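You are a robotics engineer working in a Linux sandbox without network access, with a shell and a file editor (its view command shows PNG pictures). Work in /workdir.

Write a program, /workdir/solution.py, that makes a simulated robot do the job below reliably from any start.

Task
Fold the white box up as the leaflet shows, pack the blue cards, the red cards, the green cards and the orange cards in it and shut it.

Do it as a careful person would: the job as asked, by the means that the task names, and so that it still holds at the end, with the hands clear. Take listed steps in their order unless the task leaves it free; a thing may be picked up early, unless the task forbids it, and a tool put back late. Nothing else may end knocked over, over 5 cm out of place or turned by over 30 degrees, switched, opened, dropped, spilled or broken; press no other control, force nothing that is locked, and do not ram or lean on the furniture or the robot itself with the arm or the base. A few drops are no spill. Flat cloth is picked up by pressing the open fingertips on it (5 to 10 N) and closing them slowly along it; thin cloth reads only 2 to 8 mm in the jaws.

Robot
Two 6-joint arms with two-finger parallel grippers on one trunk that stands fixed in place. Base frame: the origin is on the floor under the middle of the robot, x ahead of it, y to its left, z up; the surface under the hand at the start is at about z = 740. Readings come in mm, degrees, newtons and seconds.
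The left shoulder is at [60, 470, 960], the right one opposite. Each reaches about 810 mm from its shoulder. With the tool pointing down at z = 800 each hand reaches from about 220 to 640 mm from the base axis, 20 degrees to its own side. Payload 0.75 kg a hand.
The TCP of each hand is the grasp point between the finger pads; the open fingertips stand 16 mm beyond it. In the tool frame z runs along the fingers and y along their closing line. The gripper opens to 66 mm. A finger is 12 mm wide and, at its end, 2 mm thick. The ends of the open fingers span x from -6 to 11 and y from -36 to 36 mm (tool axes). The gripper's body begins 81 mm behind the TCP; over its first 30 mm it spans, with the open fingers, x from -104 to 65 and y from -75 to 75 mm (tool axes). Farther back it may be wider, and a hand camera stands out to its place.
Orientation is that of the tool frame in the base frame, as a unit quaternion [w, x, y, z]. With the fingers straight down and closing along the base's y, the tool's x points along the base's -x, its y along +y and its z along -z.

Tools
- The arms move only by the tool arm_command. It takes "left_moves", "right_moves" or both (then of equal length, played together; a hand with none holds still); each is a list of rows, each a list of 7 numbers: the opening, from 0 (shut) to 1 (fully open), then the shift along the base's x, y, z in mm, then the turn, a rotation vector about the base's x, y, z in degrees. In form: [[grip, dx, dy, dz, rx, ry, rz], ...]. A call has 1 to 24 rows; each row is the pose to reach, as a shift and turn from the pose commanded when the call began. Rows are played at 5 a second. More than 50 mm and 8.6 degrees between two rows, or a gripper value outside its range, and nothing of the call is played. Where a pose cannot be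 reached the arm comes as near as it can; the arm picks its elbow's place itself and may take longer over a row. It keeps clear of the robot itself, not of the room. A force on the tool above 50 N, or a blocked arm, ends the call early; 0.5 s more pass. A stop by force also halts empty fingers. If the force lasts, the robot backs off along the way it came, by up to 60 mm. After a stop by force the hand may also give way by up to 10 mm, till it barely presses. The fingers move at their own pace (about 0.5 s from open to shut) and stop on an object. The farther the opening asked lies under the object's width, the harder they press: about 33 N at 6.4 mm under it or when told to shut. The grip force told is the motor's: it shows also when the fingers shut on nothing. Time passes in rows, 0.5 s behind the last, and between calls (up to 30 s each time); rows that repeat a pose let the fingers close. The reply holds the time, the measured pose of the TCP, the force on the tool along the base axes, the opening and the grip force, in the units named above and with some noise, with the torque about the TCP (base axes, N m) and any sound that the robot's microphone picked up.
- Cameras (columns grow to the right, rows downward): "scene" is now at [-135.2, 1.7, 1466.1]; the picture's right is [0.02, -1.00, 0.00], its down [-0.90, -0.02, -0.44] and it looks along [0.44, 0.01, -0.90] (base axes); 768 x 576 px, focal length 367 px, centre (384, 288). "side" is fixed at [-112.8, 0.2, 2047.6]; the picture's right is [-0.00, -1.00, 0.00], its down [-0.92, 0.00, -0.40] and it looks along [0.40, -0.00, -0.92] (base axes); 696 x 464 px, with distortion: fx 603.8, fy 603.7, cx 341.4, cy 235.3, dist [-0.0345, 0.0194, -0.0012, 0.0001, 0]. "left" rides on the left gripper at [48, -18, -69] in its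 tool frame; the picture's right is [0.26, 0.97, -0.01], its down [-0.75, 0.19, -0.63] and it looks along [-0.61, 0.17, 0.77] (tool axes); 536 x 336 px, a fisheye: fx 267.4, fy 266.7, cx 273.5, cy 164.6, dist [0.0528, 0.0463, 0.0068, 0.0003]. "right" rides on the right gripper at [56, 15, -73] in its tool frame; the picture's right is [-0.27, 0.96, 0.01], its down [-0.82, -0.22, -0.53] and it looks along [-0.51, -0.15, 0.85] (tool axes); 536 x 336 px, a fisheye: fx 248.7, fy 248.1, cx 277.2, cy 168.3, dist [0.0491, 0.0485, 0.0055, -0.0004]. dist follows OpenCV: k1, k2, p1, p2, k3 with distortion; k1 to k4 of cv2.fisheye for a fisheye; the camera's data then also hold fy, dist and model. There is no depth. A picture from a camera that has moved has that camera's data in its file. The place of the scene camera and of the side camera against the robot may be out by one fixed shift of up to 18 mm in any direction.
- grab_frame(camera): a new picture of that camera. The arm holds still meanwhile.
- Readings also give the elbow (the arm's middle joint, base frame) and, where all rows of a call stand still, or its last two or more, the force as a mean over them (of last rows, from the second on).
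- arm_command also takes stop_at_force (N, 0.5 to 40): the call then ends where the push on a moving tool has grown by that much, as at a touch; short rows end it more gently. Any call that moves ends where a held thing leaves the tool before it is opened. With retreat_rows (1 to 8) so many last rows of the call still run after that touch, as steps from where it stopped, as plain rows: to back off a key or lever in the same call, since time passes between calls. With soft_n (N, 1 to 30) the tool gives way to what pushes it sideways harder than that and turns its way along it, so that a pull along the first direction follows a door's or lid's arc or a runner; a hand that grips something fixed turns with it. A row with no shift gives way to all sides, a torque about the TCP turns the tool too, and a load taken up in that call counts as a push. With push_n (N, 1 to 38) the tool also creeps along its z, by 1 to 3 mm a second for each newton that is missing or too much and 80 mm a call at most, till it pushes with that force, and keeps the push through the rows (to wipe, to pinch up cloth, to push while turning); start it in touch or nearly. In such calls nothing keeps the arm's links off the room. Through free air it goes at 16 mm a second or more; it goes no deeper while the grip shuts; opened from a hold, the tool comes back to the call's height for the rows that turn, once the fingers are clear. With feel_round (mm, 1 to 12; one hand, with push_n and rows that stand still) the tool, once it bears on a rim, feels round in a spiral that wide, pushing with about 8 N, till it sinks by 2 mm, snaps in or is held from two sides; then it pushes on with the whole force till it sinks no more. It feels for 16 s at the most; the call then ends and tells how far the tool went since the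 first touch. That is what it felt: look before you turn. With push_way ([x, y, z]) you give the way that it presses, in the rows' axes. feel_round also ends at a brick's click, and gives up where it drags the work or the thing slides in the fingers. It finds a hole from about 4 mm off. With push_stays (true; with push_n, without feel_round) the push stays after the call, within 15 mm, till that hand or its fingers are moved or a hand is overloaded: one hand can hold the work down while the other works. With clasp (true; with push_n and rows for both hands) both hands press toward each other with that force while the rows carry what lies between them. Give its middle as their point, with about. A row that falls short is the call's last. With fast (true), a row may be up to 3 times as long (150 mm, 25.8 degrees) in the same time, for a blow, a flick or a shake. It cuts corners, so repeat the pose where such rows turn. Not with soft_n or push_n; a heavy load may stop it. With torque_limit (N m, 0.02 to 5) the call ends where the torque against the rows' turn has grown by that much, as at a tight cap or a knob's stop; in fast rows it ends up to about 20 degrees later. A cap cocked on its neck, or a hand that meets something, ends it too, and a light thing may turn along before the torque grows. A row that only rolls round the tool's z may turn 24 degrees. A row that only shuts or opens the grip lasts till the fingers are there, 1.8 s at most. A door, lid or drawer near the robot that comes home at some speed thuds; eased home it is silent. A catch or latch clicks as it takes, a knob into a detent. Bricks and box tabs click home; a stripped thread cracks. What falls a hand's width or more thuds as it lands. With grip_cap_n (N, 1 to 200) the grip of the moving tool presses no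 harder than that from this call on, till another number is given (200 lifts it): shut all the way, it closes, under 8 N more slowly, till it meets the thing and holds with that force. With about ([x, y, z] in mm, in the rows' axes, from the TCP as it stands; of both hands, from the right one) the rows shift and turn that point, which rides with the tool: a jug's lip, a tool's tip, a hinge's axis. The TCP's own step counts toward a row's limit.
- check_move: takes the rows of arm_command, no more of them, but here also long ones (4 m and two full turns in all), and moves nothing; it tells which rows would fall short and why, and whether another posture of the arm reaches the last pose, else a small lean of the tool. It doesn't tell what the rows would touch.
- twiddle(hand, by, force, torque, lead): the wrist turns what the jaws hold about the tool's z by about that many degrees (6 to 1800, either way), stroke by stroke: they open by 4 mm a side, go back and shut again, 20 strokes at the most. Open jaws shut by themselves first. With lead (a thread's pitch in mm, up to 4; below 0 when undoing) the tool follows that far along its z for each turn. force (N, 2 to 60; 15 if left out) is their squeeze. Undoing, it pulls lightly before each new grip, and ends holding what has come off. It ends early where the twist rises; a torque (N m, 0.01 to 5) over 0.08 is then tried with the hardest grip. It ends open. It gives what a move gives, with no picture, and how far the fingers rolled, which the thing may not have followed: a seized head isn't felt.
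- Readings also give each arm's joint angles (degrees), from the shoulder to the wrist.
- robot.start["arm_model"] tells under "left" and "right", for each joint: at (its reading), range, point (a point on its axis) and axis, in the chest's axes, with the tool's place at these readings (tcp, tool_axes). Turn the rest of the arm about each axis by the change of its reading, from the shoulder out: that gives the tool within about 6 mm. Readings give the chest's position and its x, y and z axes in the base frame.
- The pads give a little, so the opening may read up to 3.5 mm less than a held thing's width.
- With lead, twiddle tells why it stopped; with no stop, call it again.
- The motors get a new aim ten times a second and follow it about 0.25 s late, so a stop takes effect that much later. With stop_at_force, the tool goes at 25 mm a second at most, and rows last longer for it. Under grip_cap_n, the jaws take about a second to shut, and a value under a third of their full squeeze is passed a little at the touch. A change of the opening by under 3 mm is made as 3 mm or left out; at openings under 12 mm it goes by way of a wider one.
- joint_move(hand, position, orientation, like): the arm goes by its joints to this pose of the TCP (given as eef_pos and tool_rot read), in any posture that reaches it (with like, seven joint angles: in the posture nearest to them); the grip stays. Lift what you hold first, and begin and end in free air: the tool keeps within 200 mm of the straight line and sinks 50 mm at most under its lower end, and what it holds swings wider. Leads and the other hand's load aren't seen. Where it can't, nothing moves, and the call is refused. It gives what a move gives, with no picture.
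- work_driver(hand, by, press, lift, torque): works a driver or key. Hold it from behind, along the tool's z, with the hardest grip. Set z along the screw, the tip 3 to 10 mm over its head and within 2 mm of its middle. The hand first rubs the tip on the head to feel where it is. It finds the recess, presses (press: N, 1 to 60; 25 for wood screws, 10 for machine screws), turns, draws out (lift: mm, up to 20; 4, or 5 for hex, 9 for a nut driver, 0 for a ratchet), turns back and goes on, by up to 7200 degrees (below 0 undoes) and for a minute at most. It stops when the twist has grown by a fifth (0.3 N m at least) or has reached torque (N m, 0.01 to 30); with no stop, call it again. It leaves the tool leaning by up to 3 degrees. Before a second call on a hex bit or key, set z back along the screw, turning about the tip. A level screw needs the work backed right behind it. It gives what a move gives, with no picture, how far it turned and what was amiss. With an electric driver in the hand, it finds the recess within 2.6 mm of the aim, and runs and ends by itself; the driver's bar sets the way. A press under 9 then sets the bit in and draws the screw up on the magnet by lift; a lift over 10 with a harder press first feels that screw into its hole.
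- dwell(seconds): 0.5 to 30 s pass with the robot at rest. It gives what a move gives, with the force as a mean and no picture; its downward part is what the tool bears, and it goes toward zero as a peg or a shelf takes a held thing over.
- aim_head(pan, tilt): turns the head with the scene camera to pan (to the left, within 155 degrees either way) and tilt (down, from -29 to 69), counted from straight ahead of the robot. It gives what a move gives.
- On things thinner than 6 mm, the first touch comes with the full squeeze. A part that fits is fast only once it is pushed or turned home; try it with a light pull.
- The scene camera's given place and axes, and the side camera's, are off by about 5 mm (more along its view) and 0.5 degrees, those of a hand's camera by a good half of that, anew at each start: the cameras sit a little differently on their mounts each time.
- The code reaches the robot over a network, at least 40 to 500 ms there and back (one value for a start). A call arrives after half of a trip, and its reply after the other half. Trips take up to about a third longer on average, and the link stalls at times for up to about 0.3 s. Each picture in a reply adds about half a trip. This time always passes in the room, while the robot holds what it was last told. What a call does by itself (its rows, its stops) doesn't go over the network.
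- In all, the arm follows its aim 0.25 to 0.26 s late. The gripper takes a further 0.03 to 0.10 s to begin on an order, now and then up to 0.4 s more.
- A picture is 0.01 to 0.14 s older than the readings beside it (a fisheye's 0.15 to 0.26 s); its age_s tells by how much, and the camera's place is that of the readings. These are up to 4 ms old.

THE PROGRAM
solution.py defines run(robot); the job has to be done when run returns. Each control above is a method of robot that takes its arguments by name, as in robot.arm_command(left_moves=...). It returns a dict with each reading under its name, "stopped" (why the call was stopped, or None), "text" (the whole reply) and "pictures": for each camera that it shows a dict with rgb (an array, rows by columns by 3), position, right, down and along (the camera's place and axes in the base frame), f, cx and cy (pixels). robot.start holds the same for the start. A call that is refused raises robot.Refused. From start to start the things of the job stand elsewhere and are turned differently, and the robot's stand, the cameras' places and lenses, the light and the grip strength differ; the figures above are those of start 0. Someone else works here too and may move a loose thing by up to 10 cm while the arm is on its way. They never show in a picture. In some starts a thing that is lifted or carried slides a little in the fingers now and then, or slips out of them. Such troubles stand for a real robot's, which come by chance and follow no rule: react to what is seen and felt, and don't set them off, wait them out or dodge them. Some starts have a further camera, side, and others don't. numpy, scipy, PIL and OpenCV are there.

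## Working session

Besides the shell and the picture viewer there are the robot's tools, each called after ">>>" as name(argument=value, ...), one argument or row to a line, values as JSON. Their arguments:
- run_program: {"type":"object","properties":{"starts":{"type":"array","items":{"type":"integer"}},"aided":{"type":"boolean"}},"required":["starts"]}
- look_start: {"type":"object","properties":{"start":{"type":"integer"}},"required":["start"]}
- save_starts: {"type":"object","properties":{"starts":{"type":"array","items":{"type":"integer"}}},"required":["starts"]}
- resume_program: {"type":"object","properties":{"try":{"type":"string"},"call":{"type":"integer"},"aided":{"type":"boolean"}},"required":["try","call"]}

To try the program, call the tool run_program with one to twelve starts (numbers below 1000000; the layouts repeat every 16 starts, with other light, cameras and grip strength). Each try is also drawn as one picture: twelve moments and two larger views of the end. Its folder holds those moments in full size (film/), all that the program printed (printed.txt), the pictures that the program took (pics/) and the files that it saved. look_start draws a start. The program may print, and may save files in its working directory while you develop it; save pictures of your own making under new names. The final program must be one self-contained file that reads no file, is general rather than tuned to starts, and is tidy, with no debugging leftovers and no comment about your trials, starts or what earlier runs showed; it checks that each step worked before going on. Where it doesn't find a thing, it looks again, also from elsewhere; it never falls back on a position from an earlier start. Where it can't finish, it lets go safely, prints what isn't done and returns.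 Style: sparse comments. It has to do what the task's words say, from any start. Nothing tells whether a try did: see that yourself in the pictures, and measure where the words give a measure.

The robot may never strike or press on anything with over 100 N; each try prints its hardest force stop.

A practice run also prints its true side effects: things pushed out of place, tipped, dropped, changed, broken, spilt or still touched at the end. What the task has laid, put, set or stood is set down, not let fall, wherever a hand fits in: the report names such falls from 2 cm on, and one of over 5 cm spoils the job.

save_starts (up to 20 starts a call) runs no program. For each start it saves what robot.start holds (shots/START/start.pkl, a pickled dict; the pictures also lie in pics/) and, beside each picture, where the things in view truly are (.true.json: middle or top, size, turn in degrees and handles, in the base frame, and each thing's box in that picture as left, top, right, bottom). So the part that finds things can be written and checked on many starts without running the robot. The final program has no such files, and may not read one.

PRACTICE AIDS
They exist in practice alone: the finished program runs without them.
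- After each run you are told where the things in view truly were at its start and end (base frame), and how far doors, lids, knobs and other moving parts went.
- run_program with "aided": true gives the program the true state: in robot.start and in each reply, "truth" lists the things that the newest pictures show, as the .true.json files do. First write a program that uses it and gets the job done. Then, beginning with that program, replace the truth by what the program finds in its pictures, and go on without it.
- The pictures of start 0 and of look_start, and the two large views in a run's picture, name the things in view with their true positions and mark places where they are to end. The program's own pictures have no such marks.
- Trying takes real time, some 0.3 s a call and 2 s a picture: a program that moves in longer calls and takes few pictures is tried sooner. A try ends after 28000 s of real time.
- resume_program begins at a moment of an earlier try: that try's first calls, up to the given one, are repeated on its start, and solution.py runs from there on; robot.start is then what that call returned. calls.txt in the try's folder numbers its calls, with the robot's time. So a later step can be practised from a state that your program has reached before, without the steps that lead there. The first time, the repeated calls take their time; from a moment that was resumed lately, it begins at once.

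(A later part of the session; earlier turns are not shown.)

```bash
cd /workdir && cat src/e_steps.py
```

```text
# ----------------------------------------------------------------- the job

class Job(Bench):
    # panel: (width, angle to fold to, least angle at rest, place along the crease,
    #         stance of the folding hand, point and stance of the holding hand)
    FLAPS = {
        'near side': (49.2, 140, 55, -38, (-8, 30, -90), (62, -50), (0, -25, 90)),
        'far side': (49.2, 146, 55, -52, (6, -26, 90), (-58, -35), (0, 31, -90)),
        'near wing': (41.9, 182, 84, 4, (-8, -30, 90), (65, 226), (0, 28, -90)),
        'far wing': (41.9, 178, 84, 10, (6, 30, -90), (-58, 195), (0, -30, 90)),
        'flap': (41.0, 126, 42, 0, (0, 12, 0), (0, 143), (-5, -31, 0)),
    }
    # panel: (the panel by which the box is tipped over its crease, the place on that one,
    #         the stance of the hand there, the share of the tilt that this hand follows)
    LEVERS = {
        'near side': ('far side', -50, (6, -25, 90), 0.3),
        'far side': ('near side', 35, (0, 28, -90), 0.3),
        'near wing': ('far wing', 12, (6, 29, -90), 0.3),
        'far wing': ('near side', 30, (0, -22, 90), 0.9),
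        'flap': ('near side', 20, (0, -22, 90), 0.7),
    }
    # ear: (stance of the folding hand, point and stance of the holding hand)
    EARS = {
        'near front ear': ((2, -15, 90), (-58, 50), (0, 22, 90)),
        'near back ear': ((2, 35, -90), (-56, -28), (0, -12, -90)),
        'far front ear': ((0, -25, 90), (60, 50), (0, 30, 90)),
        'far back ear': ((-12, 38, -90), (60, -25), (0, -18, -90)),
    }

    def steps(self):
        """Each step: what it is, how it is done, how it is checked, and what these two take."""
        def folds(action, names):
            return [(f'folding the {name}', action, self.is_folded, name) for name in names]

        return [('finding the box', self.calibrate, None),
                ('laying the box ready', self.lay_ready, None, -75, 30),
                *folds(self.fold_flap, ('near side', 'far side')),
                *folds(self.fold_ear, self.EARS),
                ('raising the front wall', self.raise_front, self.is_raised),
                ('locking the inner wall', self.lock_front, self.is_locked),
                *folds(self.fold_flap, ('near wing', 'far wing', 'flap')),
                *((f'packing the {colour} cards', self.pack, self.is_packed, colour)
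                  for colour in HUES),
                ('squaring the wings', self.square_wings, None),
                ('lifting the back wall', self.raise_back, self.is_back_raised),
                ('shutting the lid', self.shut, self.is_shut)]

    def insist(self, what, action, check, *args, tries=7):
        def attempt(call, *args):
            try:
                return call(*args) in (None, True)
            except (Trouble, self.rig.robot.Refused, ValueError, cv2.error) as trouble:
                print(f'{what}: {trouble}')
                DBG('TROUBLE', what, trouble, TRUTH())
                if call != self.let_go:
                    attempt(self.let_go)
                return False

        for _ in range(tries):
            smooth = attempt(action, *args)
            if attempt(check, *args) if check else smooth:
                CKPT(self, what)
                return
            DBG('AGAIN', what)
        raise Unfinished(what)

    def lay_ready(self, y=-75, spare=0, reach=(415, 426)):
        edge = np.polyval(self.table_edge, (y + 25) * self.lid_arm.side)
        self.slide_box(np.clip(edge + 108, *reach), y, spare)

    def is_folded(self, name):
        shapes = [{name: angle} for angle in range(0, 125, 4)]
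        if name in self.FLAPS:
            self.look(shapes)
            return self.box.angles[name] > self.FLAPS[name][2]
        self.look(shapes, [{PANELS[name][0]: angle} for angle in range(58, 83, 4)])
        return self.box.angles[name] > 70

    # --------------------------------------------- sides, wings and lid flap

    def margin(self, name):
        """How far a flat panel's cut edge lies within the table's near edge."""
        width, _, _, place, *_ = self.FLAPS[name]
        x, y, _ = apply(self.box.pose, self.spot(name, 0, width, place)[0])
        return x - np.polyval(self.table_edge, y)

    def on_panel(self, name, point, gap, force=(0, 0, 0), level=False):
        """The outer fingertip of the folding hand on a point.

        At the table's near edge the hand is held almost level: the inner fingertip
        then rests on the board and keeps the outer one from dropping over that edge.
        """
        stance = self.FLAPS[name][4]
        finger = np.sign(attitude(*stance)[:, 1] @ crease(name)[1])
        if level and -11 < self.margin(name) < 22:
            stance = (-2.7, *stance[1:])
        return self.aim(point, stance, gap, finger, force)

    def break_crease(self, name, holder, arm):
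        """Pins a panel to the table and tips the box over its crease, by a wall or a cut edge."""
        def tipped(angle, force=0):
            turn, lean = rot(-angle * axis), stance + follow * angle * toward
            return self.aim(hinge + turn @ (point - hinge), lean, gap, finger, -force * turn @ out)

        handle, place, stance, follow = self.LEVERS[name]
        (hinge, toward, axis), out = crease(name), crease(handle)[1]
        finger = np.sign(attitude(*stance)[:, 1] @ out)
        if 'near' in name:
            point = self.spot(handle, 0, self.FLAPS[handle][0], place)[0] - 5 * UP
            off, gap, squeeze = 7, 58, 12
        else:
            point, off, gap, squeeze = self.spot(handle, 90, 31, place)[0], 36, 0, 0
        clear = self.aim(point + off * out + UP, stance, 64, finger)
        pin, pinning = self.FLAPS[name][3:5]
        self.hold(holder, self.spot(name, 0, 12, pin)[0][:2], np.multiply(pinning, (0.3, 1, 1)))
        self.move({arm: self.way(arm, clear.moved(14 * UP))})
        self.move({arm: [clear, tipped(0)]}, step=4)
        self.move({arm: [tipped(0, squeeze)],
                   holder: [self.push(holder, 0.6 * squeeze * out - 28 * UP)]}, rest=2)
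        SHOW(self, 'handle', arm, finger)
        self.move({arm: [tipped(a, squeeze) for a in range(2, 39, 4)]}, step=6)
        SHOW(self, 'tipped', arm, finger)
        lost = arm.gap < 0.7 or norm(difference(arm.pose, arm.aim.pose)[:3]) > 25
        expect(not lost, f'the {handle} slipped off the fingers')
        self.move({arm: [tipped(a, squeeze) for a in range(32, -1, -4)]}, step=10)
        self.move({arm: [tipped(0)], holder: [self.push(holder, -28 * UP)]})
        self.move({holder: [holder.aim.moved(), holder.aim.moved(10 * UP)]})
        self.move({arm: [clear.moved(4 * UP)]}, step=4, rest=2)
        self.box.angles[name] = 8
        self.withdraw(arm, holder)
        self.locate()
        DBG('levered', name, ERR(self))

    def pry(self, name, arm, holder):
        """Breaks the crease of a panel that overhangs the table, by pressing its cut edge up."""
        def edge(angle, squeeze, lift=3):
            point = self.spot(name, angle, width, place)[0]
            return self.on_panel(name, point - 6 * UP, 62, lift * UP - squeeze * out)

        (width, _, _, place, *_), out = self.FLAPS[name], crease(name)[1]
        self.move({arm: [edge(0, 7, 0), edge(0, 17, 0)],
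                   holder: [holder.aim] * 3 + [self.push(holder, 9 * out - 30 * UP)]}, step=3)
        self.move({arm: [edge(10, 17), edge(19, 16)]}, step=2)
        SHOW(self, 'overhang', arm)
        self.move({arm: [edge(27, 11), edge(36, 5)], holder: [self.push(holder, -28 * UP)]}, step=2)
        SHOW(self, 'pried', arm)

    def fold_flap(self, name):
        """Breaks a panel's crease, gets a fingertip under its edge and turns it over."""
        def arc(angle, force):
            point, along, across = self.spot(name, angle, width - 13 * (angle >= 80), place)
            push = across * min(1, angle / 100 + 0.2) - along * (angle < 50)
            return self.on_panel(name, point - 10 * UP * (angle < 80),
                                 np.interp(angle, (50, 135), (64, 24)), force * push)

        width, most, _, place, stance, *held = self.FLAPS[name]
        arm, holder = [self.front_arm, self.lid_arm][::1 if stance[1] < 0 else -1]
        start, out, _ = self.spot(name, 0, width, place)
        self.lay_ready(-75 if 'side' in name else -125)
        if self.box.angles[name] < 5 and self.margin(name) > -11:
            self.break_crease(name, arm, holder)
            self.lay_ready(-75 if 'side' in name else -125)
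        self.hold(holder, *held)
        self.move({arm: self.way(arm, self.on_panel(name, start + 7 * out + 5 * UP, 64))})
        self.move({arm: [self.on_panel(name, start + 5 * out, 64, -3 * UP, level=True),
                         self.on_panel(name, start, 62, -3 * UP - 7 * out, level=True)]}, step=4)
        if self.box.angles[name] < 5:
            self.pry(name, arm, holder)
        self.move({arm: [arc(a, 5) for a in np.linspace(18, most, 9)]}, step=6)
        SHOW(self, 'folded', arm)
        self.move({arm: [arc(a, 0) for a in np.linspace(most, most / 2 - 12, 6)]}, step=10)
        self.box.angles[name] = most / 2
        self.withdraw(arm, holder)

    # ------------------------------------------------------------------ ears

    def fold_ear(self, name):
        """Sweeps an ear round and pinches it flat on its side, so that it springs back square."""
        def at(angle, depth, gap, side, force=0):
            point, _, across = self.spot(name, angle, 33, 4 * s, depth, **{PANELS[name][0]: side})
            return self.aim((*point[:2], 31), stance, gap, finger, force * across * [1, 1, 0])

        stance, *held = self.EARS[name]
        arm, holder = [self.front_arm, self.lid_arm][::1 if 'front' in name else -1]
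        s = ENDS[name.split()[0]]
        finger = -s * np.sign(attitude(*stance)[0, 1])
        self.lay_ready()
        self.hold(holder, *held, gap=60, force=30)
        self.move({arm: self.way(arm, at(0, -28, 5, 66))})
        self.move({arm: [at(0, -12, 5, 83, 1), at(15, -12, 5, 83, 3), at(40, -12, 20, 83, 2)]}, 8)
        self.move({arm: [at(60, -10, 40, 80, 1.5), at(90, -9, 60, 72, 1.5)]}, step=8)
        self.move({arm: [at(115, -8, 58, 72, 1), at(140, -5, 40, 80)]}, step=8)
        self.move({arm: [at(160, -2, 26, 80), at(172, -1.5, 4, 81)]}, step=5, rest=3)
        SHOW(self, 'pinch', arm, finger)
        self.move({arm: [at(160, -2, 26, 80), at(140, -5, 45, 80), at(115, -8, 58, 72),
                         at(90, -9, 60, 68), at(70, -10, 60, 66)]}, step=8)
        self.box.angles[name] = 90
        self.withdraw(arm, holder)

    # ------------------------------------------------------------ front wall

    FRONTS = [{'front': front, 'top': top, 'inner': inner}
              for front in (0, 8, 16, 24, 30, 36, 42, 48, 56, 66, 78, 90)
              for top, inner in ((0, 0), (16, 2), (32, 4), (45, 4), (58, 4), (70, 4), (82, 4),
                                 (10, 82), (55, 56), (82, 56), (84, 96))]

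    def on_side(self, u, gap, height=3, finger=0, force=0):
        return self.aim((u, 25, height), (0, 22, 90), gap, finger, -force * UP)

    def take_side(self):
        """Pinches the near side upright and pins the box to the table by it."""
        arm, side = self.lid_arm, self.on_side
        self.move({arm: self.way(arm, side(-116, 52, 78), 100)}, step=30)
        self.confirm()
        self.move({arm: [side(-116, 52, 6)]})
        self.move({arm: [side(-98, 44, 3, -1, 6), side(-104, 8, 3, -1, 6), side(-106, 0, force=6),
                         side(-106, 0, force=28)]}, step=4, rest=1)
        SHOW(self, 'side', arm)
        expect(arm.gap > 0.7, 'the near side is not between the fingers')
        slack, self.box.angles['near side'] = self.box.angles['near side'], 90
        self.locate()
        DBG('located', ERR(self))
        self.box.angles['near side'] = slack

    def free_side(self):
        arm, side = self.lid_arm, self.on_side
        self.move({arm: [side(-106, 0, 4)]}, rest=1)
        self.move({arm: [side(-106, 14, 7)]}, rest=1)
        self.move({arm: [side(-106, 14, 17), side(-114, 48, 23)]}, step=6, rest=1)
        self.withdraw(arm)

    def raise_front(self):
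        """Stands the front wall up and creases the inner wall so that it stays bent over."""
        def push(front, top=0, force=3):
            reach = np.interp(front, (45, 80), (52, 44))
            point, along, across = self.spot('top', top, reach, front=front)
            return self.aim(point + [0, 3.5, -9], (0, np.interp(front, (50, 90), (-22, -5)), 0), 64,
                            -1, force * across - 4 * along * (front < 45))

        arm, holder = self.front_arm, self.lid_arm
        self.lay_ready(-125)
        self.take_side()
        self.move({arm: self.way(arm, self.aim((0, -194, 12), (0, -22, 0), 64, -1))})
        self.move({holder: [self.on_side(-106, 0), self.on_side(-106, 0, 25)],
                   arm: [self.aim((0, -192, 0), (0, -22, 0), 64, -1)]}, step=6)
        self.work_against(holder, arm, [push(6, force=0), push(8, force=0)], 4)
        SHOW(self, 'under', arm, -1)
        self.move({holder: [self.on_side(-106, 0), self.on_side(-106, 0, force=28)]}, step=6)
        self.work_against(holder, arm, [push(a) for a in (15, 22, 30, 38)], 5)
        SHOW(self, 'lifted', arm, -1)
        self.work_against(holder, arm, [push(a, force=2) for a in range(50, 91, 10)], 8)
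        for force in (5, 9, 13):
            self.work_against(holder, arm, [push(90, 32, force)], 4, 1)
            SHOW(self, 'broken', arm, -1)
            if self.tip(arm, -1)[1] > -55:
                break
        self.crease_top(arm, holder)
        self.move({arm: self.rise(arm, 115)}, step=15)
        self.free_side()

    def crease_top(self, arm, holder):
        """Takes the inner wall, lays the front wall back by it and presses the two together."""
        def handle(front, lean, gap=0):
            point = self.spot('front', front, 49.3, 40, 0)[0]
            return self.aim(point + [0, 30 * sin(lean), 30 * cos(lean)], (0, lean, 0), gap)

        def press(top, lean, gap, force=0):
            point, _, across = self.spot('top', top, 32, 40, front=0)
            return self.aim(point, (0, lean, 0), gap, -1, force * across)

        self.work_against(holder, arm, [handle(72, 15, 40)], 8)
        self.move({arm: [handle(72, 15)]}, rest=3)
        SHOW(self, 'grip', arm)
        if arm.gap > 0.7:
            self.move({arm: [handle(a, 38 - 0.3 * a) for a in (60, 45, 30, 15, 0)]}, step=7)
            SHOW(self, 'laid', arm)
            self.move({arm: [press(130, 36, 14), press(145, 20, 26, 3), press(160, 5, 28, 6),
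                             press(175, 0, 28, 8)]}, step=5, rest=1)
            SHOW(self, 'over', arm, -1)
            self.move({arm: [press(top, 0, 38) for top in (170, 145, 120, 90)]}, step=8)
            self.box.angles.update(front=20, top=82, inner=4)

    def is_raised(self):
        self.look(self.FRONTS)
        return self.box.angles['front'] > 10 and self.box.angles['top'] > 60

    def lock_front(self):
        """Rolls the inner wall over the ears while both sides are kept upright."""
        arm, holder = self.front_arm, self.lid_arm
        self.lay_ready(-125)
        self.take_side()
        self.square_corner(arm, holder)
        if self.roll_in(arm, holder) and self.flatten(arm, holder):
            self.press_home(arm)
        self.move({arm: [self.push(arm, -8 * UP)]}, grip_cap_n=200)
        self.free_side()
        self.move({arm: [arm.aim.moved(3 * UP), arm.aim.moved(3 * UP, gap=OPEN)]}, rest=3)
        self.move({arm: self.rise(arm, 100)}, step=10)

    def square_corner(self, arm, holder):
        """One finger stands the far side up, the other the front wall, whose top traps the ears."""
        def corner(u, angle, inward=0, forward=0):
            _, v, z = self.spot('front', angle, 49.3, depth=0)[0]
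            return self.aim((u, v - 7.5, z - 19), (0, 0, -40), 64, -1, (-inward, forward, 0))

        self.move({arm: self.way(arm, self.aim((100, -146, 8), (0, 0, -40), 64, -1), 100)})
        self.work_against(holder, arm, [corner(100, 28), corner(99, 40, 0, 2.5),
                                        corner(98, 52, 0, 3.5), corner(73, 52, 6, 3.5)], 5, 1)
        SHOW(self, 'side', arm, 1)
        self.work_against(holder, arm, [corner(73, 70, 4.5, 8), corner(73, 90, 3, 10)], 5, 1)
        SHOW(self, 'corner', arm, -1)
        self.work_against(holder, arm, [
            corner(73, 90, 0, 8), self.aim((73, -87, 32), (-24, -25, -50), 66, -1, (0, 8, 0)),
            self.aim((71, -83.5, 32), (0, -38, 0), 66, -1, (0, 8, 0))], 6)
        SHOW(self, 'swung', arm, -1)

    def roll_in(self, arm, holder):
        """One finger backs the front wall while the other turns the inner wall down onto it."""
        def roll(v, z, forward, down):
            span = v + 83.5, max(0, z - 31)
            return self.aim((70, v, z), (0, -heading(span), 0), norm(span), 1, (0, forward, -down))

        self.work_against(holder, arm, [roll(-48, 68, 8, 0), roll(-49.5, 54, 7.5, 2)], 5, 1)
        SHOW(self, 'backed', arm, 1)
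        self.work_against(holder, arm, [roll(-49, 44, 7, 7), roll(-51, 36, 5, 9),
                                        roll(-55, 29, 3, 7)], 4, 1)
        SHOW(self, 'rolled', arm, 1)
        return self.tip(arm, 1)[2] < 42 and arm.gap < 42

    def flatten(self, arm, holder):
        """Squeezes the inner wall upright by its edge.

        Leaning out lets that edge slide down the pad; rocking eases the tabs over the floor.
        """
        def foot(width, lean, gap, force, height=3):
            aim = self.aim((26, width - 82, height), (0, lean, 0), max(gap, width + 0.3 * lean), 1)
            return aim.moved(gap=gap, force=-force * UP)

        self.work_against(holder, arm, [foot(28, -8, 40, 12, 6)], 5)
        SHOW(self, 'low0', arm, 1)
        self.move({arm: [foot(20, -8, gap, 6, 5) for gap in (30, 0)]}, step=5, rest=2)
        SHOW(self, 'sq0', arm, 1)
        for turn in range(9):
            width = min(arm.gap, 28)
            for force in (9, 14, 20):
                self.work_against(holder, arm, [foot(width, 12, width + 12, force)], 5)
                SHOW(self, 'low', arm, 1)
                if self.tip(arm, 1)[2] < 5:
                    break
            width = np.clip(width - 3, 9, 23)
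            self.move({arm: [foot(width, 12, gap, 8) for gap in (width + 4, width + 4, 0)]}, 5, 2)
            SHOW(self, 'sq', arm, 1)
            width = max(9, arm.gap - 6)
            self.move({arm: [foot(width, a, 0, 3, 6.5 - a / 4) for a in range(10, -1, -1)]}, rest=1)
            SHOW(self, 'rock', arm, 1)
            if arm.gap < 10 or turn > 1 and arm.gap > 33:
                break
        return 5 < arm.gap < 10

    def press_home(self, arm):
        """Pinches the double wall and strokes it down till the tabs click into their slots."""
        def wall(height, gap, force=0):
            return self.aim((26, -78.2, height), (0, 0, 0), gap, force=-force * UP)

        self.move({arm: [wall(5, 0)]}, rest=5, grip_cap_n=6)
        SHOW(self, 'eased', arm)
        for squeeze in (10, 18, 200):
            self.move({arm: [arm.aim.moved(2 * UP, gap=14)]}, rest=2)
            self.move({arm: [wall(24, 14)]}, step=6)
            self.move({arm: [wall(24, 0)]}, rest=4, grip_cap_n=squeeze)
            for force in (14, 22, 29, 35, 40):
                self.move({arm: [wall(21, 0, force)]}, rest=2)
                SHOW(self, 'push %d %d' % (squeeze, force), arm)
                if self.rig.clicks >= 2 or self.tip(arm)[2] < 15:
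                    break
            self.move({arm: [wall(self.tip(arm)[2], 0)]})
            if self.rig.clicks >= 2:
                break
        self.box.angles.update({'front': 90, 'top': 84, 'inner': 96,
                                'near side': 90, 'far side': 90})

    def is_locked(self):
        self.look(self.FRONTS, *([{f'{end} side': a} for a in range(62, 95, 4)] for end in ENDS))
        if self.box.angles['front'] < 80:
            self.rig.clicks = 0
        return self.rig.clicks > 0

    # --------------------------------------------------------------- packing

    def pack(self, colour):
        """The packs go in two stacks of two."""
        self.lay_ready(-25, reach=(400, 418))
        self.find_packs()
        below = [pack.place + UP * pack.size[2] for pack in self.packed.values()]
        u = (-40, 40, 40, -40)[len(below)]
        level = max([BOARD] + [top[2] for top in below if top[0] * u > 0])
        goal = frame(apply(self.box.pose, (u, 6, level)), rot(UP * heading(self.box.pose[:, 1])))
        self.carry_pack(colour, goal, 64)
        self.packed[colour] = Pack(inv(self.box.pose) @ goal, self.packs.pop(colour).scale)

    def is_packed(self, colour):
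        self.park()
        view = self.locate()
        KEEP('packed', view=view, box=self.box, colour=colour, packed=self.packed)
        pack = self.packed.pop(colour, None)
        if pack and shows_colour(view, self.box, pack, colour):
            self.packed[colour] = pack
            DBG('lies', PERR(self, colour, Pack(self.box.pose @ pack.pose, pack.scale)))
        return colour in self.packed

    # ------------------------------------------------------------------- lid

    WINGS = 'near wing', 'far wing'
    LIDS = [{'back': back, 'lid': lid, 'flap': 90 if lid > 70 else 60} for back, lid in (
        *product(range(0, 49, 8), (0, 20, 35)), *product(range(44, 77, 8), range(44, 61, 4)),
        (82, 62), (86, 76), (87, 80), (87, 84), (88, 88), (88, 93))]

    def square_wings(self):
        """A wing that has been pushed open since it was folded would land on the side."""
        for name in self.WINGS:
            if not self.is_folded(name):
                self.fold_flap(name)
                expect(self.is_folded(name), f'the {name} stands open')

    def raise_back(self):
        """Breaks the back wall's crease by lifting the lid by its flap."""
        def by_flap(angle, force=0, gap=0):
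            point, _, across = self.spot('back', angle, 202, depth=0)
            lean = 20 - 0.7 * angle
            return self.aim(point + [0, 20 * sin(lean), 20 * cos(lean)], (0, lean, 0), gap,
                            force=force * across)

        arm, holder = self.lid_arm, self.front_arm
        self.lay_ready(-25, reach=(400, 418))
        stack = max(pack.place[2] + pack.size[2] for pack in self.packed.values())
        self.hold(holder, (-40, -15), (-10, -30, 0), 0, 22, stack)
        self.move({arm: self.way(arm, by_flap(0, gap=44), 110)})
        self.move({arm: [by_flap(0)]}, rest=2)
        expect(arm.gap > 0.7, 'the flap is not between the fingers')
        self.move({arm: [by_flap(a, 1) for a in range(10, 61, 10)]}, step=12)
        SHOW(self, 'raised', arm)
        self.move({arm: [by_flap(a) for a in (50, 40, 30, 22)]}, step=14)
        self.move({arm: [arm.aim.moved(gap=60)]}, rest=2)
        self.box.angles['back'] = 18
        self.withdraw(arm, holder, height=135)

    def is_back_raised(self):
        self.look(self.LIDS)
        return self.spot('lid', self.box.angles['lid'], 153)[0][2] > 35

    def behind(self, back, lid, force=(0, 0, 0), off=0):
        """One fingertip on the lid's outside; once that leans in, the other backs the box."""
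        if back + lid < 89:
            edge = self.spot('lid', lid, 153, back=back)[0]
            return self.aim(edge + [0, off - 4, -22], (0, 40, 0), np.clip(edge[2] - 80, 0, 64), -1)
        point = self.spot('lid', lid, 55, depth=-3 - off, back=back)[0]
        lean = np.degrees(np.arccos(max(cos(40), (83.5 - point[1]) / 64)))
        return self.aim(point, (0, lean, 0), 64, -1, force)

    def before(self, v, z, lean, force=(0, 0, 0)):
        """Both fingertips side by side, coming from the front with their leading corners."""
        return self.aim((0, v - 5 * cos(lean), z - 10 * sin(lean)), (0, -lean, 90), 60, force=force)

    def shut(self):
        """Pushes the lid over and tucks its flap in; the hands take turns at backing the box."""
        arm, helper = self.lid_arm, self.front_arm
        back, lid = self.box.angles['back'], self.box.angles['lid']
        self.move({arm: [self.behind(back, lid, off=45).moved(70 * UP)],
                   helper: [self.before(-125, 130, 45), self.before(-115, 75, 45)]}, step=30)
        self.confirm()
        if back + lid < 166:
            self.push_over(arm, helper, back, min(lid, 58))
            self.tuck(arm, helper)
        self.move({helper: [self.before(-50, 105, 35)]})
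        self.move({helper: [self.before(-50, 72, 35, -2 * UP)]}, step=6)
        self.move({arm: [self.behind(90, 64, off=40)]}, step=10)
        for force in (3, 6, 10):
            self.move({helper: [self.before(-50, 58, 35, -force * UP)]}, step=3, rest=1)
            SHOW(self, 'shut', helper)
            if not 55 < self.tip(helper)[2] < 62:
                break
        self.move({helper: [self.before(-50, z, 35) for z in (60, 75, 100)]}, step=6)
        self.box.angles.update(self.LIDS[-1])

    def push_over(self, arm, helper, back, lid):
        behind = self.behind
        self.move({arm: [behind(back, lid, off=45)], helper: [self.before(-95, 42, 45)]})
        self.move({helper: [self.before(-84, 42, 45)]}, step=4)
        self.move({arm: [behind(a, lid) for a in (*np.arange(back, 85, 10), 88, 90)]}, step=12)
        self.move({arm: [behind(90, a, (0, -2.5 * cos(a), -2.5 * sin(a)))
                         for a in np.linspace(lid, 64, 7)]}, step=5)
        SHOW(self, 'ajar', arm, -1)
        expect(difference(arm.pose, arm.aim.pose)[2] < 9, 'the lid does not come down')
        self.move({helper: [self.before(-125, 50, 45), self.before(-130, 100, 25)]})
        self.box.angles.update(back=90, lid=59, flap=60)

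    def tuck(self, arm, helper):
        """Bends the flap down and takes it in behind the front wall; the lid comes along."""
        def glance(lids, flaps):
            self.move({helper: [self.before(-115, 125, 20)]}, rest=2)
            self.measure([self.rig.view('scene'), self.rig.view(helper.hand)],
                         [{'back': 90 - a, 'lid': lid + a} for a in (0, 5) for lid in lids],
                         [{'flap': flap} for flap in flaps])
            return map(self.box.angles.get, ('back', 'lid', 'flap'))

        def on_flap(lid, flap, force):
            _, v, z = self.spot('flap', flap, 36, 0, -3, lid=lid)[0]
            return self.before(v, max(58, z), 20, (0, force, 0))

        back, lid, flap = glance(range(48, 69), range(30, 71, 5))
        ajar = back + lid - 86
        self.move({helper: [on_flap(lid, flap - 25, 0)]})
        self.move({helper: [on_flap(lid, flap + (104 - flap) * k / 5, 0.7 * k) for k in range(6)],
                   arm: [self.behind(90, ajar, (0, -1 - 0.6 * k, -2)) for k in range(6)]}, rest=1)
        SHOW(self, 'tuck', helper)
        self.move({helper: [on_flap(a, 108, 3.5) for a in np.linspace(lid, 166 - back, 6)],
                   arm: [*(self.behind(90, a, (0, -4, -3)) for a in np.linspace(ajar, 79, 6)),
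                         self.behind(90, 82, (0, -4, -4))]}, rest=2)
        SHOW(self, 'in', helper)
        self.move({helper: [self.before(-80, 60, 20), self.before(-95, 70, 20)],
                   arm: [self.behind(90, 82, -4 * UP)]}, step=8)
        self.box.angles.update(back=90, lid=80, flap=95)
        back, lid, flap = glance(range(72, 88), (40, 50, 55, 60, 95))
        expect(back + lid > 166.5 and flap > 72, 'the flap did not go in')

    def is_shut(self):
        views = self.look(self.LIDS)
        inside = self.box.bent(dict.fromkeys(self.WINGS, 90))
        outside = [inside.bent({name: angle}) for name in self.WINGS for angle in (0, -20)]
        return (inside.angles['back'] + inside.angles['lid'] > 175.5
                and max(support(views, box) for box in outside) < support(views, inside) + 30)


def run(robot):
    job = Job(robot)
    steps = job.steps()
    try:
        while steps:
            job.insist(*steps[0])
            steps.pop(0)
    except Unfinished:
        print('Not done:', ', '.join(step[0] for step in steps))
    try:
        job.park()
    except Trouble as trouble:
        print(f'parking the hands: {trouble}')
```

```bash
cd /workdir && cat src/d_job.py
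```

```text
# --------------------------------------------------------- the work bench

class Bench:
    """Keeps track of the box and the packs, and moves the hands about them."""

    def __init__(self, robot):
        self.rig = Rig(robot)
        self.box = self.lid_arm = self.front_arm = self.table_edge = None
        self.packs, self.packed = {}, {}

    def move(self, paths, step=25, rest=0, **options):
        self.rig.move(paths, step, rest, **options)

    def aim(self, *args, **options):
        return Aim.at(self.box.pose, *args, **options)

    def spot(self, name, angle, out, along=0, depth=-BOARD / 2, **others):
        """In the box frame: a point of a panel, the panel's outward direction and its normal."""
        pose = Box(np.eye(4), self.box.angles).bent({**others, name: angle}).frames()[name]
        point, outward, axis = crease(name)
        return (apply(pose, point + out * outward + along * abs(axis) + depth * UP),
                pose[:3, :3] @ outward, pose[:3, 2])

    def tip(self, arm, finger=0):
        side = finger * np.sign(np.linalg.det(self.box.pose))
        return apply(inv(self.box.pose) @ arm.pose, TIP + [0, side * arm.gap / 2, 0])

    def raised(self, aim, height):
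        return aim.moved(UP * max(0, self.box.pose[2, 3] + height + TIP[2] - aim.pose[2, 3]))

    def rise(self, arm, height=85):
        return [arm.aim.moved(), self.raised(arm.aim, height)]

    def way(self, arm, aim, height=85):
        return [*self.rise(arm, height), self.raised(aim, height), aim]

    def push(self, arm, force):
        return arm.aim.moved(force=self.box.pose[:3, :3] @ force)

    def work_against(self, holder, arm, aims, step, rest=0):
        """Moves one hand while the holding hand counters its sideways push on the box."""
        def counter(aim):
            force = -1.3 * aim.force * [1, 1, 0]
            twist = np.cross(apply(aim.pose, TIP) - apply(pose, TIP), force)[2]
            return Aim(pose, holder.aim.gap, force + holder.aim.force * UP, twist)

        pose, rows = holder.aim.pose, arm.rows(aims, step)
        self.move({arm: rows, holder: [*map(counter, rows)]}, rest=rest)

    def park(self, *arms):
        for arm in self.rig.arms.values():
            arm.trim = np.zeros(6)
        self.move({arm: [Aim.at(np.eye(4), (250, 400 * arm.side, 960), (0, 0, 0), OPEN)]
                   for arm in arms or self.rig.arms.values()}, step=30)

    def post(self, arm, out=1):
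        """Where a hand waits at its end of the box, looking along it."""
        s = 1 if arm is self.lid_arm else -1
        return self.aim((0, 87 + 213 * s + (69 * s - 11) * out, 160), (0, 0, -90 * s), OPEN)

    def withdraw(self, *arms, height=100):
        for arm in arms:
            if norm(difference(self.post(arm).pose, arm.aim.pose)) > 20:
                self.move({arm: [*self.rise(arm, height), self.post(arm)]}, step=30)

    def let_go(self):
        arms = self.rig.arms.values()
        self.move({arm: [arm.aim.moved(gap=min(OPEN, arm.gap + 20) if arm.gap > 1 else 0)]
                   for arm in arms}, rest=3, grip_cap_n=200)
        if self.box:
            self.move({arm: self.rise(arm, 130) for arm in arms}, step=15)

    def survey(self):
        self.park()
        for pan in (0, 25, -25):
            self.rig.take(self.rig.robot.aim_head(pan=pan, tilt=52))
            self.box = find_blank(self.rig.view('scene'))
            if self.box:
                break
        if pan:
            self.rig.take(self.rig.robot.aim_head(pan=0, tilt=52))
        expect(self.box, 'the flat box is nowhere to be seen')
        order = HANDS if np.linalg.det(self.box.pose) > 0 else HANDS[::-1]
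        self.lid_arm, self.front_arm = (self.rig.arms[hand] for hand in order)
        DBG('survey', self.box.pose[:3, 3], heading(self.box.pose[:, 0]), TRUTH())

    def calibrate(self):
        """Uses the flat blank as a target to bring the arms and the cameras into one frame."""
        self.survey()
        sights = self.sight(self.front_arm, -1, -70) + self.sight(self.lid_arm, 1, 170)
        view = self.rig.view('scene')
        expect(agreement(view, self.box).mean() > 0.2, 'the box was moved')
        told = inv(self.rig.head_error) @ view.pose
        view.pivot, view.doubt = self.box.pose[:3, 3], (20, 0.6)
        Fit([view], self.box, [1e-3] * 6)
        pose = self.adjust(sights)
        self.rig.head_error = pose @ inv(self.box.pose) @ view.pose @ inv(told)
        self.box, view.pose = Box(pose), self.rig.head_error @ told
        self.table_edge = table_front(view, pose[2, 3])
        KEEP('cal', view=view, box=self.box)
        DBG('table', np.array(self.table_edge) * [100, 1], pose[:3, 3], ERR(self))

    def sight(self, arm, s, v):
        """In several postures: the arm's joint readings, and its tool as seen against the blank."""
        stops = [((-30, v, 110), (-15, 15 * s, 0)),
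                 ((60, v, 70), (-15, 30 * s, 45 * s)),
                 ((50, v + 30 * s, 60), (-5, 35 * s, 90 * s)),
                 ((-90, v, 70), (-10, 20 * s, 90 * s)),
                 ((-70, v + 50 * s, 60), (0, 5 * s, 0)),
                 ((-20, v - 30 * s, 90), (-25, 20 * s, -45 * s)),
                 ((-30, v + 30 * s, 80), (-10, 10 * s, -90 * s))]
        x, y, z = apply(self.box.pose, (0, v, 0))
        mirror = self.lid_arm.side
        over = frame((np.clip(x, 380, 430), y - mirror * v, z), np.diag([1, mirror, 1]))
        error, sights = np.eye(4), []
        for k, (point, stance) in enumerate(stops):
            aim = Aim.at(over, point, stance, OPEN)
            if k and arm.strain(aim) > 45:
                continue
            self.move({arm: [aim]}, step=30, rest=2)
            view = self.rig.picture(arm.hand)
            if k == 0:
                arm.mount = frame(finger_shift(view, arm.reading))
            camera = arm.mount @ inv(arm.reading) @ view.pose
            view.pose = error @ arm.pose @ camera
            view.pivot, view.doubt = arm.pose[:3, 3], (12, 3)
            fit = Fit([view], self.box, [1e-3] * 6, reaches=(40, 30, 16, 8, 5, 3))
            KEEP('sight', view=view, box=self.box, counts=fit.counts, total=fit.total, spread=fit.spread, agree=agreement(view, self.box).mean())
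            if fit.counts[0] > 60 and fit.spread[6:9].max() < 1:
                seen = view.pose @ inv(camera)
                error = frame(difference(seen, arm.pose)[:3])
                sights.append((arm, arm.measured, inv(self.box.pose) @ seen))
        self.park(arm)
        DBG('sights', arm.hand, len(sights), arm.mount[:3, 3])
        expect(len(sights) >= 3, f'the {arm.hand} camera did not find the box')
        return sights

    def adjust(self, sights):
        """Finds the joints' offsets that suit the sights; returns the blank's true pose."""
        centre = self.box.pose[:3, 3]
        prior = np.array([20, 20, 20, 0.3, 0.3, 2] + [0.6, 0.8, 0.8, 2, 2, 2, 0.35, 0.35, 0.35] * 2)
        level = np.r_[0, 0, 0, np.degrees(np.cross(self.box.pose[:3, 2], UP)), np.zeros(18)]

        def misfits(x):
            pose, rows = nudge(x[:6], centre) @ self.box.pose, []
            for arm, q, seen in sights:
                own = x[6:].reshape(2, 9)[HANDS.index(arm.hand)]
                tool = arm.forward(q + own[:6]) @ frame(axes=rot(own[6:]))
                rows.append(difference(pose @ seen, tool) / [1.3, 1.3, 1.3, 0.3, 0.3, 0.3])
            return np.r_[np.ravel(rows), (x - level) / prior]

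        x = least_squares(misfits, level, loss='soft_l1', f_scale=2, x_scale=prior).x
        DBG('adjust', x, misfits(x)[:-24].reshape(-1, 6).std(0))
        for arm, own in zip(self.rig.arms.values(), x[6:].reshape(2, 9)):
            arm.q = arm.q - arm.offset + own[:6]
            arm.offset, arm.mount = own[:6], frame(axes=rot(own[6:])) @ arm.mount
            arm.aim = Aim(arm.forward(arm.q), arm.aim.gap)
        return nudge(x[:6], centre) @ self.box.pose

    def locate(self, shapes=()):
        """Finds the box again in the head camera's picture; returns that picture."""
        def fitted(box):
            return Fit([view], box, (10, 10, 0.01, 0.01, 0.01, 3)).box

        view = self.rig.view('scene')
        box = fitted(self.box)
        if agreement(view, box).mean() < 0.3 or norm(difference(box.pose, self.box.pose)) > 10:
            for guess in map(self.box.bent, ({}, *shapes[::1 + len(shapes) // 9])):
                box = max(box, fitted(guess), fitted(search(view, guess, range(-45, 46, 3))),
                          key=lambda b: agreement(view, b).sum())
        self.box = box
        return view

    def confirm(self):
        """With a hand about to touch the box: is it still where it was?"""
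        known = self.box
        view = self.locate()
        change = difference(self.box.pose, known.pose)
        KEEP('confirm', view=view, box=self.box, known=known)
        expect(norm(change[:2]) < 7 and abs(change[5]) < 3, 'the box was moved')
        self.box = known

    def measure(self, views, *choices):
        """Fits the box and its creases; each choice lists the shapes that a part may have."""
        KEEP('look', views=views, box=self.box, choices=choices)
        doubt = (3, 3, 0.01, 0.01, 0.01, 1)
        self.box = Fit(views, self.box, doubt, reaches=(5, 3, 2)).box
        for shapes in choices:
            self.box = max(map(self.box.bent, shapes), key=lambda box: support(views, box))
            hinges = {name: 4 for name in shapes[0] if name != 'top'}
            self.box = Fit(views, self.box, doubt, hinges, (5, 3, 2)).box
        DBG('look', [int(100 * agreement(view, self.box).mean()) for view in views], ERR(self))
        expect(agreement(views[0], self.box).mean() > 0.1, 'the box does not look as it should')

    def look(self, *choices):
        """Measures the box from above and from both ends, with the hands clear."""
        arms = self.front_arm, self.lid_arm
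        self.withdraw(*arms)
        views = [self.locate(*choices[:1])]
        self.move({arm: [self.post(arm, 0)] for arm in arms}, step=30, rest=2)
        views += map(self.rig.view, HANDS)
        self.move({arm: [self.post(arm)] for arm in arms}, step=30)
        self.measure(views, *choices)
        return views

    def hold(self, arm, point, stance, gap=0, force=28, height=BOARD):
        """Pins the box to the table; fingertips set apart also keep it from turning."""
        self.move({arm: self.way(arm, self.aim((*point, 75), stance, gap), 100)}, step=30)
        self.confirm()
        down = self.aim((*point, height), stance, gap)
        self.move({arm: [down.moved(UP * 12), down.moved(UP * 5), down,
                         down.moved(force=-force * UP)]}, step=18)

    def slide_box(self, x, y, spare=0):
        """Brings the box, square to the robot, to a place where both arms can work on it."""
        for slack in (1, 1.3, 1.7, 2.2):
            pose = self.box.pose
            step = np.r_[x, y * self.lid_arm.side, 0, 0, 0, 0] - np.r_[
                pose[:2, 3], 0, 0, 0, heading(pose[:, 0])]
            if max(-step[0] / 6, step[0] / 9, abs(step[1]) / 12, abs(step[5]) / 4.5) < slack:
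                return
            goal = nudge(step, pose[:3, 3]) @ pose
            if norm(step[:2]) > 25 or spare:
                self.clear_way(goal, spare)
            if self.box.angles['front'] > 80:
                self.slide_by_wall(self.front_arm, (-30, -78.2, 22), (-15, 0, 0), goal)
            elif self.box.angles['near side'] > 50:
                self.slide_by_wall(self.lid_arm, (-108.5, 15, 16), (0, 22, 90), goal, splay=10)
            else:
                self.slide_by_ends(goal)
            self.box, spare = Box(goal, self.box.angles), 0
            self.look()
        raise Trouble('the box did not slide')

    def slide_by_ends(self, goal):
        """Takes the flat blank along between two fingertips that press on its ends."""
        def ends(arm, s):
            choices = [[Aim.at(pose, (0, 70.7 + 253.8 * s, 0), (-lean, 12 * s, 0), 64, s)
                        for pose in (self.box.pose, goal)] for lean in (0, 8, 16, 24)]
            return min(choices, key=lambda aims: sum(map(arm.strain, aims)))

        hovers, slides = {}, {}
        for arm, s in (self.lid_arm, 1), (self.front_arm, -1):
            (a, b), out = ends(arm, s), s * self.box.pose[:3, 1]
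            hovers[arm] = self.way(arm, a.moved(8 * out + 60 * UP), 110)
            slides[arm] = [a.moved(7 * out + 8 * UP), a.moved(6 * out, force=-4 * UP),
                           a.moved(force=-4 * UP), a.moved(force=-4 * UP - 4 * out),
                           *(a.moved(force=-down * UP - 8 * out) for down in (4, 3, 2, 1)),
                           *(a.moved(height * UP, force=-8 * out) for height in range(7)),
                           *(a.toward(b, t).moved(7 * UP, force=-8 * out)
                             for t in np.linspace(0, 1, 14)),
                           b.moved(force=-8 * out), b.moved(force=-4 * out), b.moved(8 * out)]
        self.move(hovers, step=30)
        self.confirm()
        self.move(slides, step=15)
        self.move({arm: self.rise(arm, 110) for arm in slides})

    def slide_by_wall(self, arm, point, stance, goal, splay=0):
        def straddle(pose):
            return Aim.at(pose, np.subtract(point, (splay, 0, 0)), stance, 40 + splay)

        self.move({arm: self.way(arm, self.raised(straddle(self.box.pose), 72), 100)}, step=30)
        self.confirm()
        self.move({arm: [straddle(self.box.pose)]}, step=15)
        self.move({arm: [Aim.at(self.box.pose, point, stance, 0)]}, step=4, rest=2)
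        expect(0.7 < arm.gap < 13, 'the wall is not between the fingers')
        self.move({arm: [Aim.at(goal, point, stance, 0)]}, step=12)
        self.move({arm: [straddle(goal)]}, step=4, rest=2)
        self.move({arm: self.rise(arm)})

    # ------------------------------------------------------------- packs

    def find_packs(self):
        wanted = [colour for colour in HUES if colour not in self.packed]
        self.packs = {}
        self.park()
        for pan in (0, 30, -30):
            if pan:
                self.rig.take(self.rig.robot.aim_head(pan=pan, tilt=52))
            view = self.rig.view('scene') if pan else self.locate()
            taken = [apply(self.box.pose, pack.place) for pack in self.packed.values()]
            taken += [pack.place for pack in self.packs.values()]
            self.packs.update(spot_packs(view, self.box, self.table_edge, wanted, taken))
            KEEP('packs', view=view, box=self.box, packs=self.packs, taken=taken, wanted=wanted)
            wanted = [colour for colour in wanted if colour not in self.packs]
            if not wanted:
                break
        if pan:
            self.rig.take(self.rig.robot.aim_head(pan=0, tilt=52))
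        DBG('packs', *[PERR(self, c, p) for c, p in self.packs.items()], *wanted)

    def seen(self, colour):
        expect(colour in self.packs, f'the {colour} cards are nowhere to be seen')
        return self.packs[colour]

    def clear_way(self, goal, spare):
        """Sets aside the packs that lie where the box is to go."""
        known = self.box.pose
        self.find_packs()
        expect(norm(difference(self.box.pose, known)) < 8, 'the box was moved')
        shape = np.vstack(Box(np.eye(4), self.box.angles).corners())
        if self.box.angles['near side'] <= 50:
            shape = np.vstack([shape, (0, -197, 0), (0, 338, 0)])
        ground = np.vstack([apply(pose, shape)
                            for pose in (known, goal, goal @ frame((0, spare, 0)))])
        for colour in sorted(self.packs, key=lambda c: -abs(self.packs[c].place[1])):
            if overlap(self.seen(colour).footprint(20 if spare else 8), ground):
                self.carry_pack(colour, self.free_place(colour, ground), 30)
                self.park()

    def free_place(self, colour, ground):
        pack = self.packs[colour]
        arm = self.arm_for(pack)
        others = [ground] + [p.footprint() for c, p in self.packs.items() if c != colour]
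        places = [(x, y * arm.side, self.box.pose[2, 3])
                  for x in range(290, 581, 10) for y in range(250, 441, 10)
                  if x > np.polyval(self.table_edge, y * arm.side) + 55]
        for place in sorted(places, key=lambda p: norm(p - pack.place)):
            room = Pack(frame(place), pack.scale).footprint(27)
            if not any(overlap(room, other) for other in others):
                return frame(place)
        raise Trouble(f'there is no room to set the {colour} cards aside')

    def arm_for(self, pack):
        return self.rig.arms['left' if pack.place[1] > 0 else 'right']

    @staticmethod
    def on_pack(pose, lean, gap=OPEN, height=0):
        return Aim.at(pose, (-7 * sin(lean), 0, 5 + height), (lean, 0, 0), gap)

    @staticmethod
    def swing(start, end):
        """From one aim to another, turning about the vertical alone so that a pack stays level."""
        step = (end.numbers() - start.numbers()) * [1, 1, 1, 0, 0, 1]
        return [Aim(nudge(step * t, start.pose[:3, 3]) @ start.pose, 0)
                for t in np.linspace(0, 1, 6)]

    def plan_carry(self, arm, start, end, height):
        """The easiest way to carry a pack by its long sides: (start, end, lean), or None."""
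        def ways(pose):
            ahead = heading(pose[:3, 3] - arm.points[1])
            return [p for p in (pose, pose @ frame(axes=rot(UP * 180)))
                    if abs(heading(p[:, 0])) < 160 and abs(heading(p[:, 0]) - ahead) < 165]

        best, plan, leans = np.inf, None, range(-20 if height > 50 else -35, 31, 5)
        for a, b, lean in product(ways(start), ways(end), leans):
            strains = [*map(arm.strain, self.swing(self.on_pack(a, lean), self.on_pack(b, lean)))]
            cost = 2 * abs(lean) + max(strains) + strains[0] + strains[-1]
            if max(strains) < 90 and cost < best:
                best, plan = cost, (a, b, lean)
        return plan

    def inspect(self, arm, colour):
        """Measures a pack, its print wiped from the picture, with the hand that hovers over it."""
        view, pack = self.rig.view(arm.hand), self.packs[colour]
        KEEP('inspect', view=view, pack=pack, colour=colour, box=self.box)
        view.rgb = cv2.morphologyEx(view.rgb, cv2.MORPH_OPEN, np.ones((7, 7)))
        yaws = heading(pack.pose[:, 0]) + np.arange(-90, 90, 5)
        pack = fit_pack(view, pack.place, yaws, 40, 2, (0.93, 1, 1.07), 0.005)
        score = pack.score
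        pack = fit_pack(view, pack.place, heading(pack.pose[:, 0]) + np.arange(-4, 5), 5, 1)
        DBG('inspect', round(score * 100), PERR(self, colour, pack))
        change = difference(pack.pose, self.packs[colour].pose)
        as_known = norm(change[:2]) < 15 and abs(change[5]) < 15
        expect(score > (1.1 if as_known else 1.35), f'the {colour} cards were moved')
        self.packs[colour] = pack
        return as_known

    def bring_near(self, arm, colour):
        """Moves a far pack toward the shoulder, if need be with the fingertips hooked behind it."""
        def blocked(shift):
            swept = np.vstack([pack.footprint(), pack.footprint(20) + shift])
            return sum(overlap(swept, other) for other in others)

        def hook(place):
            lean = np.interp(norm((arm.points[1] - place)[:2]), (540, 690), (0, 36))
            return Aim.at(frame(place), UP * 6,
                          (lean * cos(home), lean * sin(home), 10 * arm.side), 0)

        pack = self.packs[colour]
        home = heading(arm.points[1] - pack.place)
        others = self.box.corners() + [p.footprint() for c, p in self.packs.items() if c != colour]
        shift = min((rot(UP * (home + turn)) @ [length, 0, 0] for length in (90, 70)
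                     for turn in (0, 15, -15, 30, -30, 45, -45)), key=blocked)
        goal, way = frame(shift) @ pack.pose, unit(shift)
        if self.plan_carry(arm, pack.pose, goal, 8):
            return self.carry_pack(colour, goal, 8)
        edge = ((pack.footprint() - pack.place) @ way).min()
        aims = [hook(pack.place + s * way) for s in np.arange(edge - 30, edge + norm(shift), 6)]
        aims = [aim for aim in aims if arm.strain(aim) < 125]
        expect(aims, f'the {colour} cards are out of reach')
        DBG('hook', colour, shift, len(aims))
        self.move({arm: self.way(arm, aims[0].moved(UP * 25), 70)}, step=30)
        self.move({arm: [*aims, aims[-1].moved(UP * 30 - 8 * way)]}, step=8)
        self.move({arm: self.rise(arm)})
        self.find_packs()

    def take_pack(self, arm, colour, goal, height):
        doubted = False
        for _ in range(7):
            plan = self.plan_carry(arm, self.seen(colour).pose, goal, height)
            if not plan:
                self.bring_near(arm, colour)
                continue
            start, end, lean = plan
            DBG('grasp', colour, heading(start[:, 0]), heading(end[:, 0]), lean)
            back = np.interp(lean, (-35, -10, 30), (100, 15, 55))
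            hover = self.on_pack(start @ frame((-back, 0, 0)), max(lean, -10), height=55)
            self.move({arm: self.way(arm, hover, 70)}, step=30, rest=2)
            if self.inspect(arm, colour):
                break
            doubted = not doubted
            if doubted:
                self.move({arm: self.rise(arm, 130)})
                self.find_packs()
        else:
            raise Trouble(f'the {colour} cards are out of reach')
        pack = self.packs[colour]
        turn = wrap(heading(pack.pose[:, 0]) - heading(start[:, 0]), 180)
        pose = frame(pack.place, start[:3, :3] @ rot(UP * turn))
        self.move({arm: [self.on_pack(pose, lean, height=45)]}, step=12)
        for aside in (0, 2.5, -2.5, 6, -6):
            grasp = self.on_pack(pose @ frame((0, aside, 0)), lean)
            self.move({arm: [grasp.moved(UP * 22)]}, step=12)
            self.rig.settle(arm)
            self.move({arm: [grasp]}, step=6)
            SHOW(self, 'down', arm)
            if arm.pose[2, 3] < grasp.pose[2, 3] + 7:
                break
        else:
            raise Trouble(f'a finger landed on the {colour} cards')
        self.move({arm: [grasp.moved(gap=0)]}, rest=3)
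        expect(44 < arm.gap < 64, f'the {colour} cards are not between the fingers')
        return end, lean

    def carry_pack(self, colour, goal, height):
        """Takes a pack and sets it down at a goal, coming to it at that height over the table."""
        def check():
            expect(arm.gap > width - 4, f'the {colour} cards slipped out of the fingers')

        def carry_to(down):
            self.move({arm: [self.raised(arm.aim, height + 5)]}, step=12)
            check()
            self.move({arm: self.swing(arm.aim, self.raised(down, height + 5))}, step=20)
            self.rig.settle(arm)
            check()
            self.move({arm: [down, down.moved(force=-3 * UP)]}, step=8)
            SHOW(self, 'set', arm)
            check()
            expect(arm.pose[2, 3] < down.pose[2, 3] + 16, f'the {colour} cards caught on something')

        arm = self.arm_for(self.seen(colour))
        end, lean = self.take_pack(arm, colour, goal, height)
        width, source = arm.gap, arm.aim
        try:
            carry_to(self.on_pack(end, lean, 0))
        except Trouble:
            check()
            carry_to(source)
            raise
        self.move({arm: [arm.aim.moved(gap=min(OPEN, width + 8))]}, rest=3)
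        self.move({arm: self.rise(arm)}, step=15)
        self.packs[colour] = Pack(end, (width + 1.2) / PACK[1])
```

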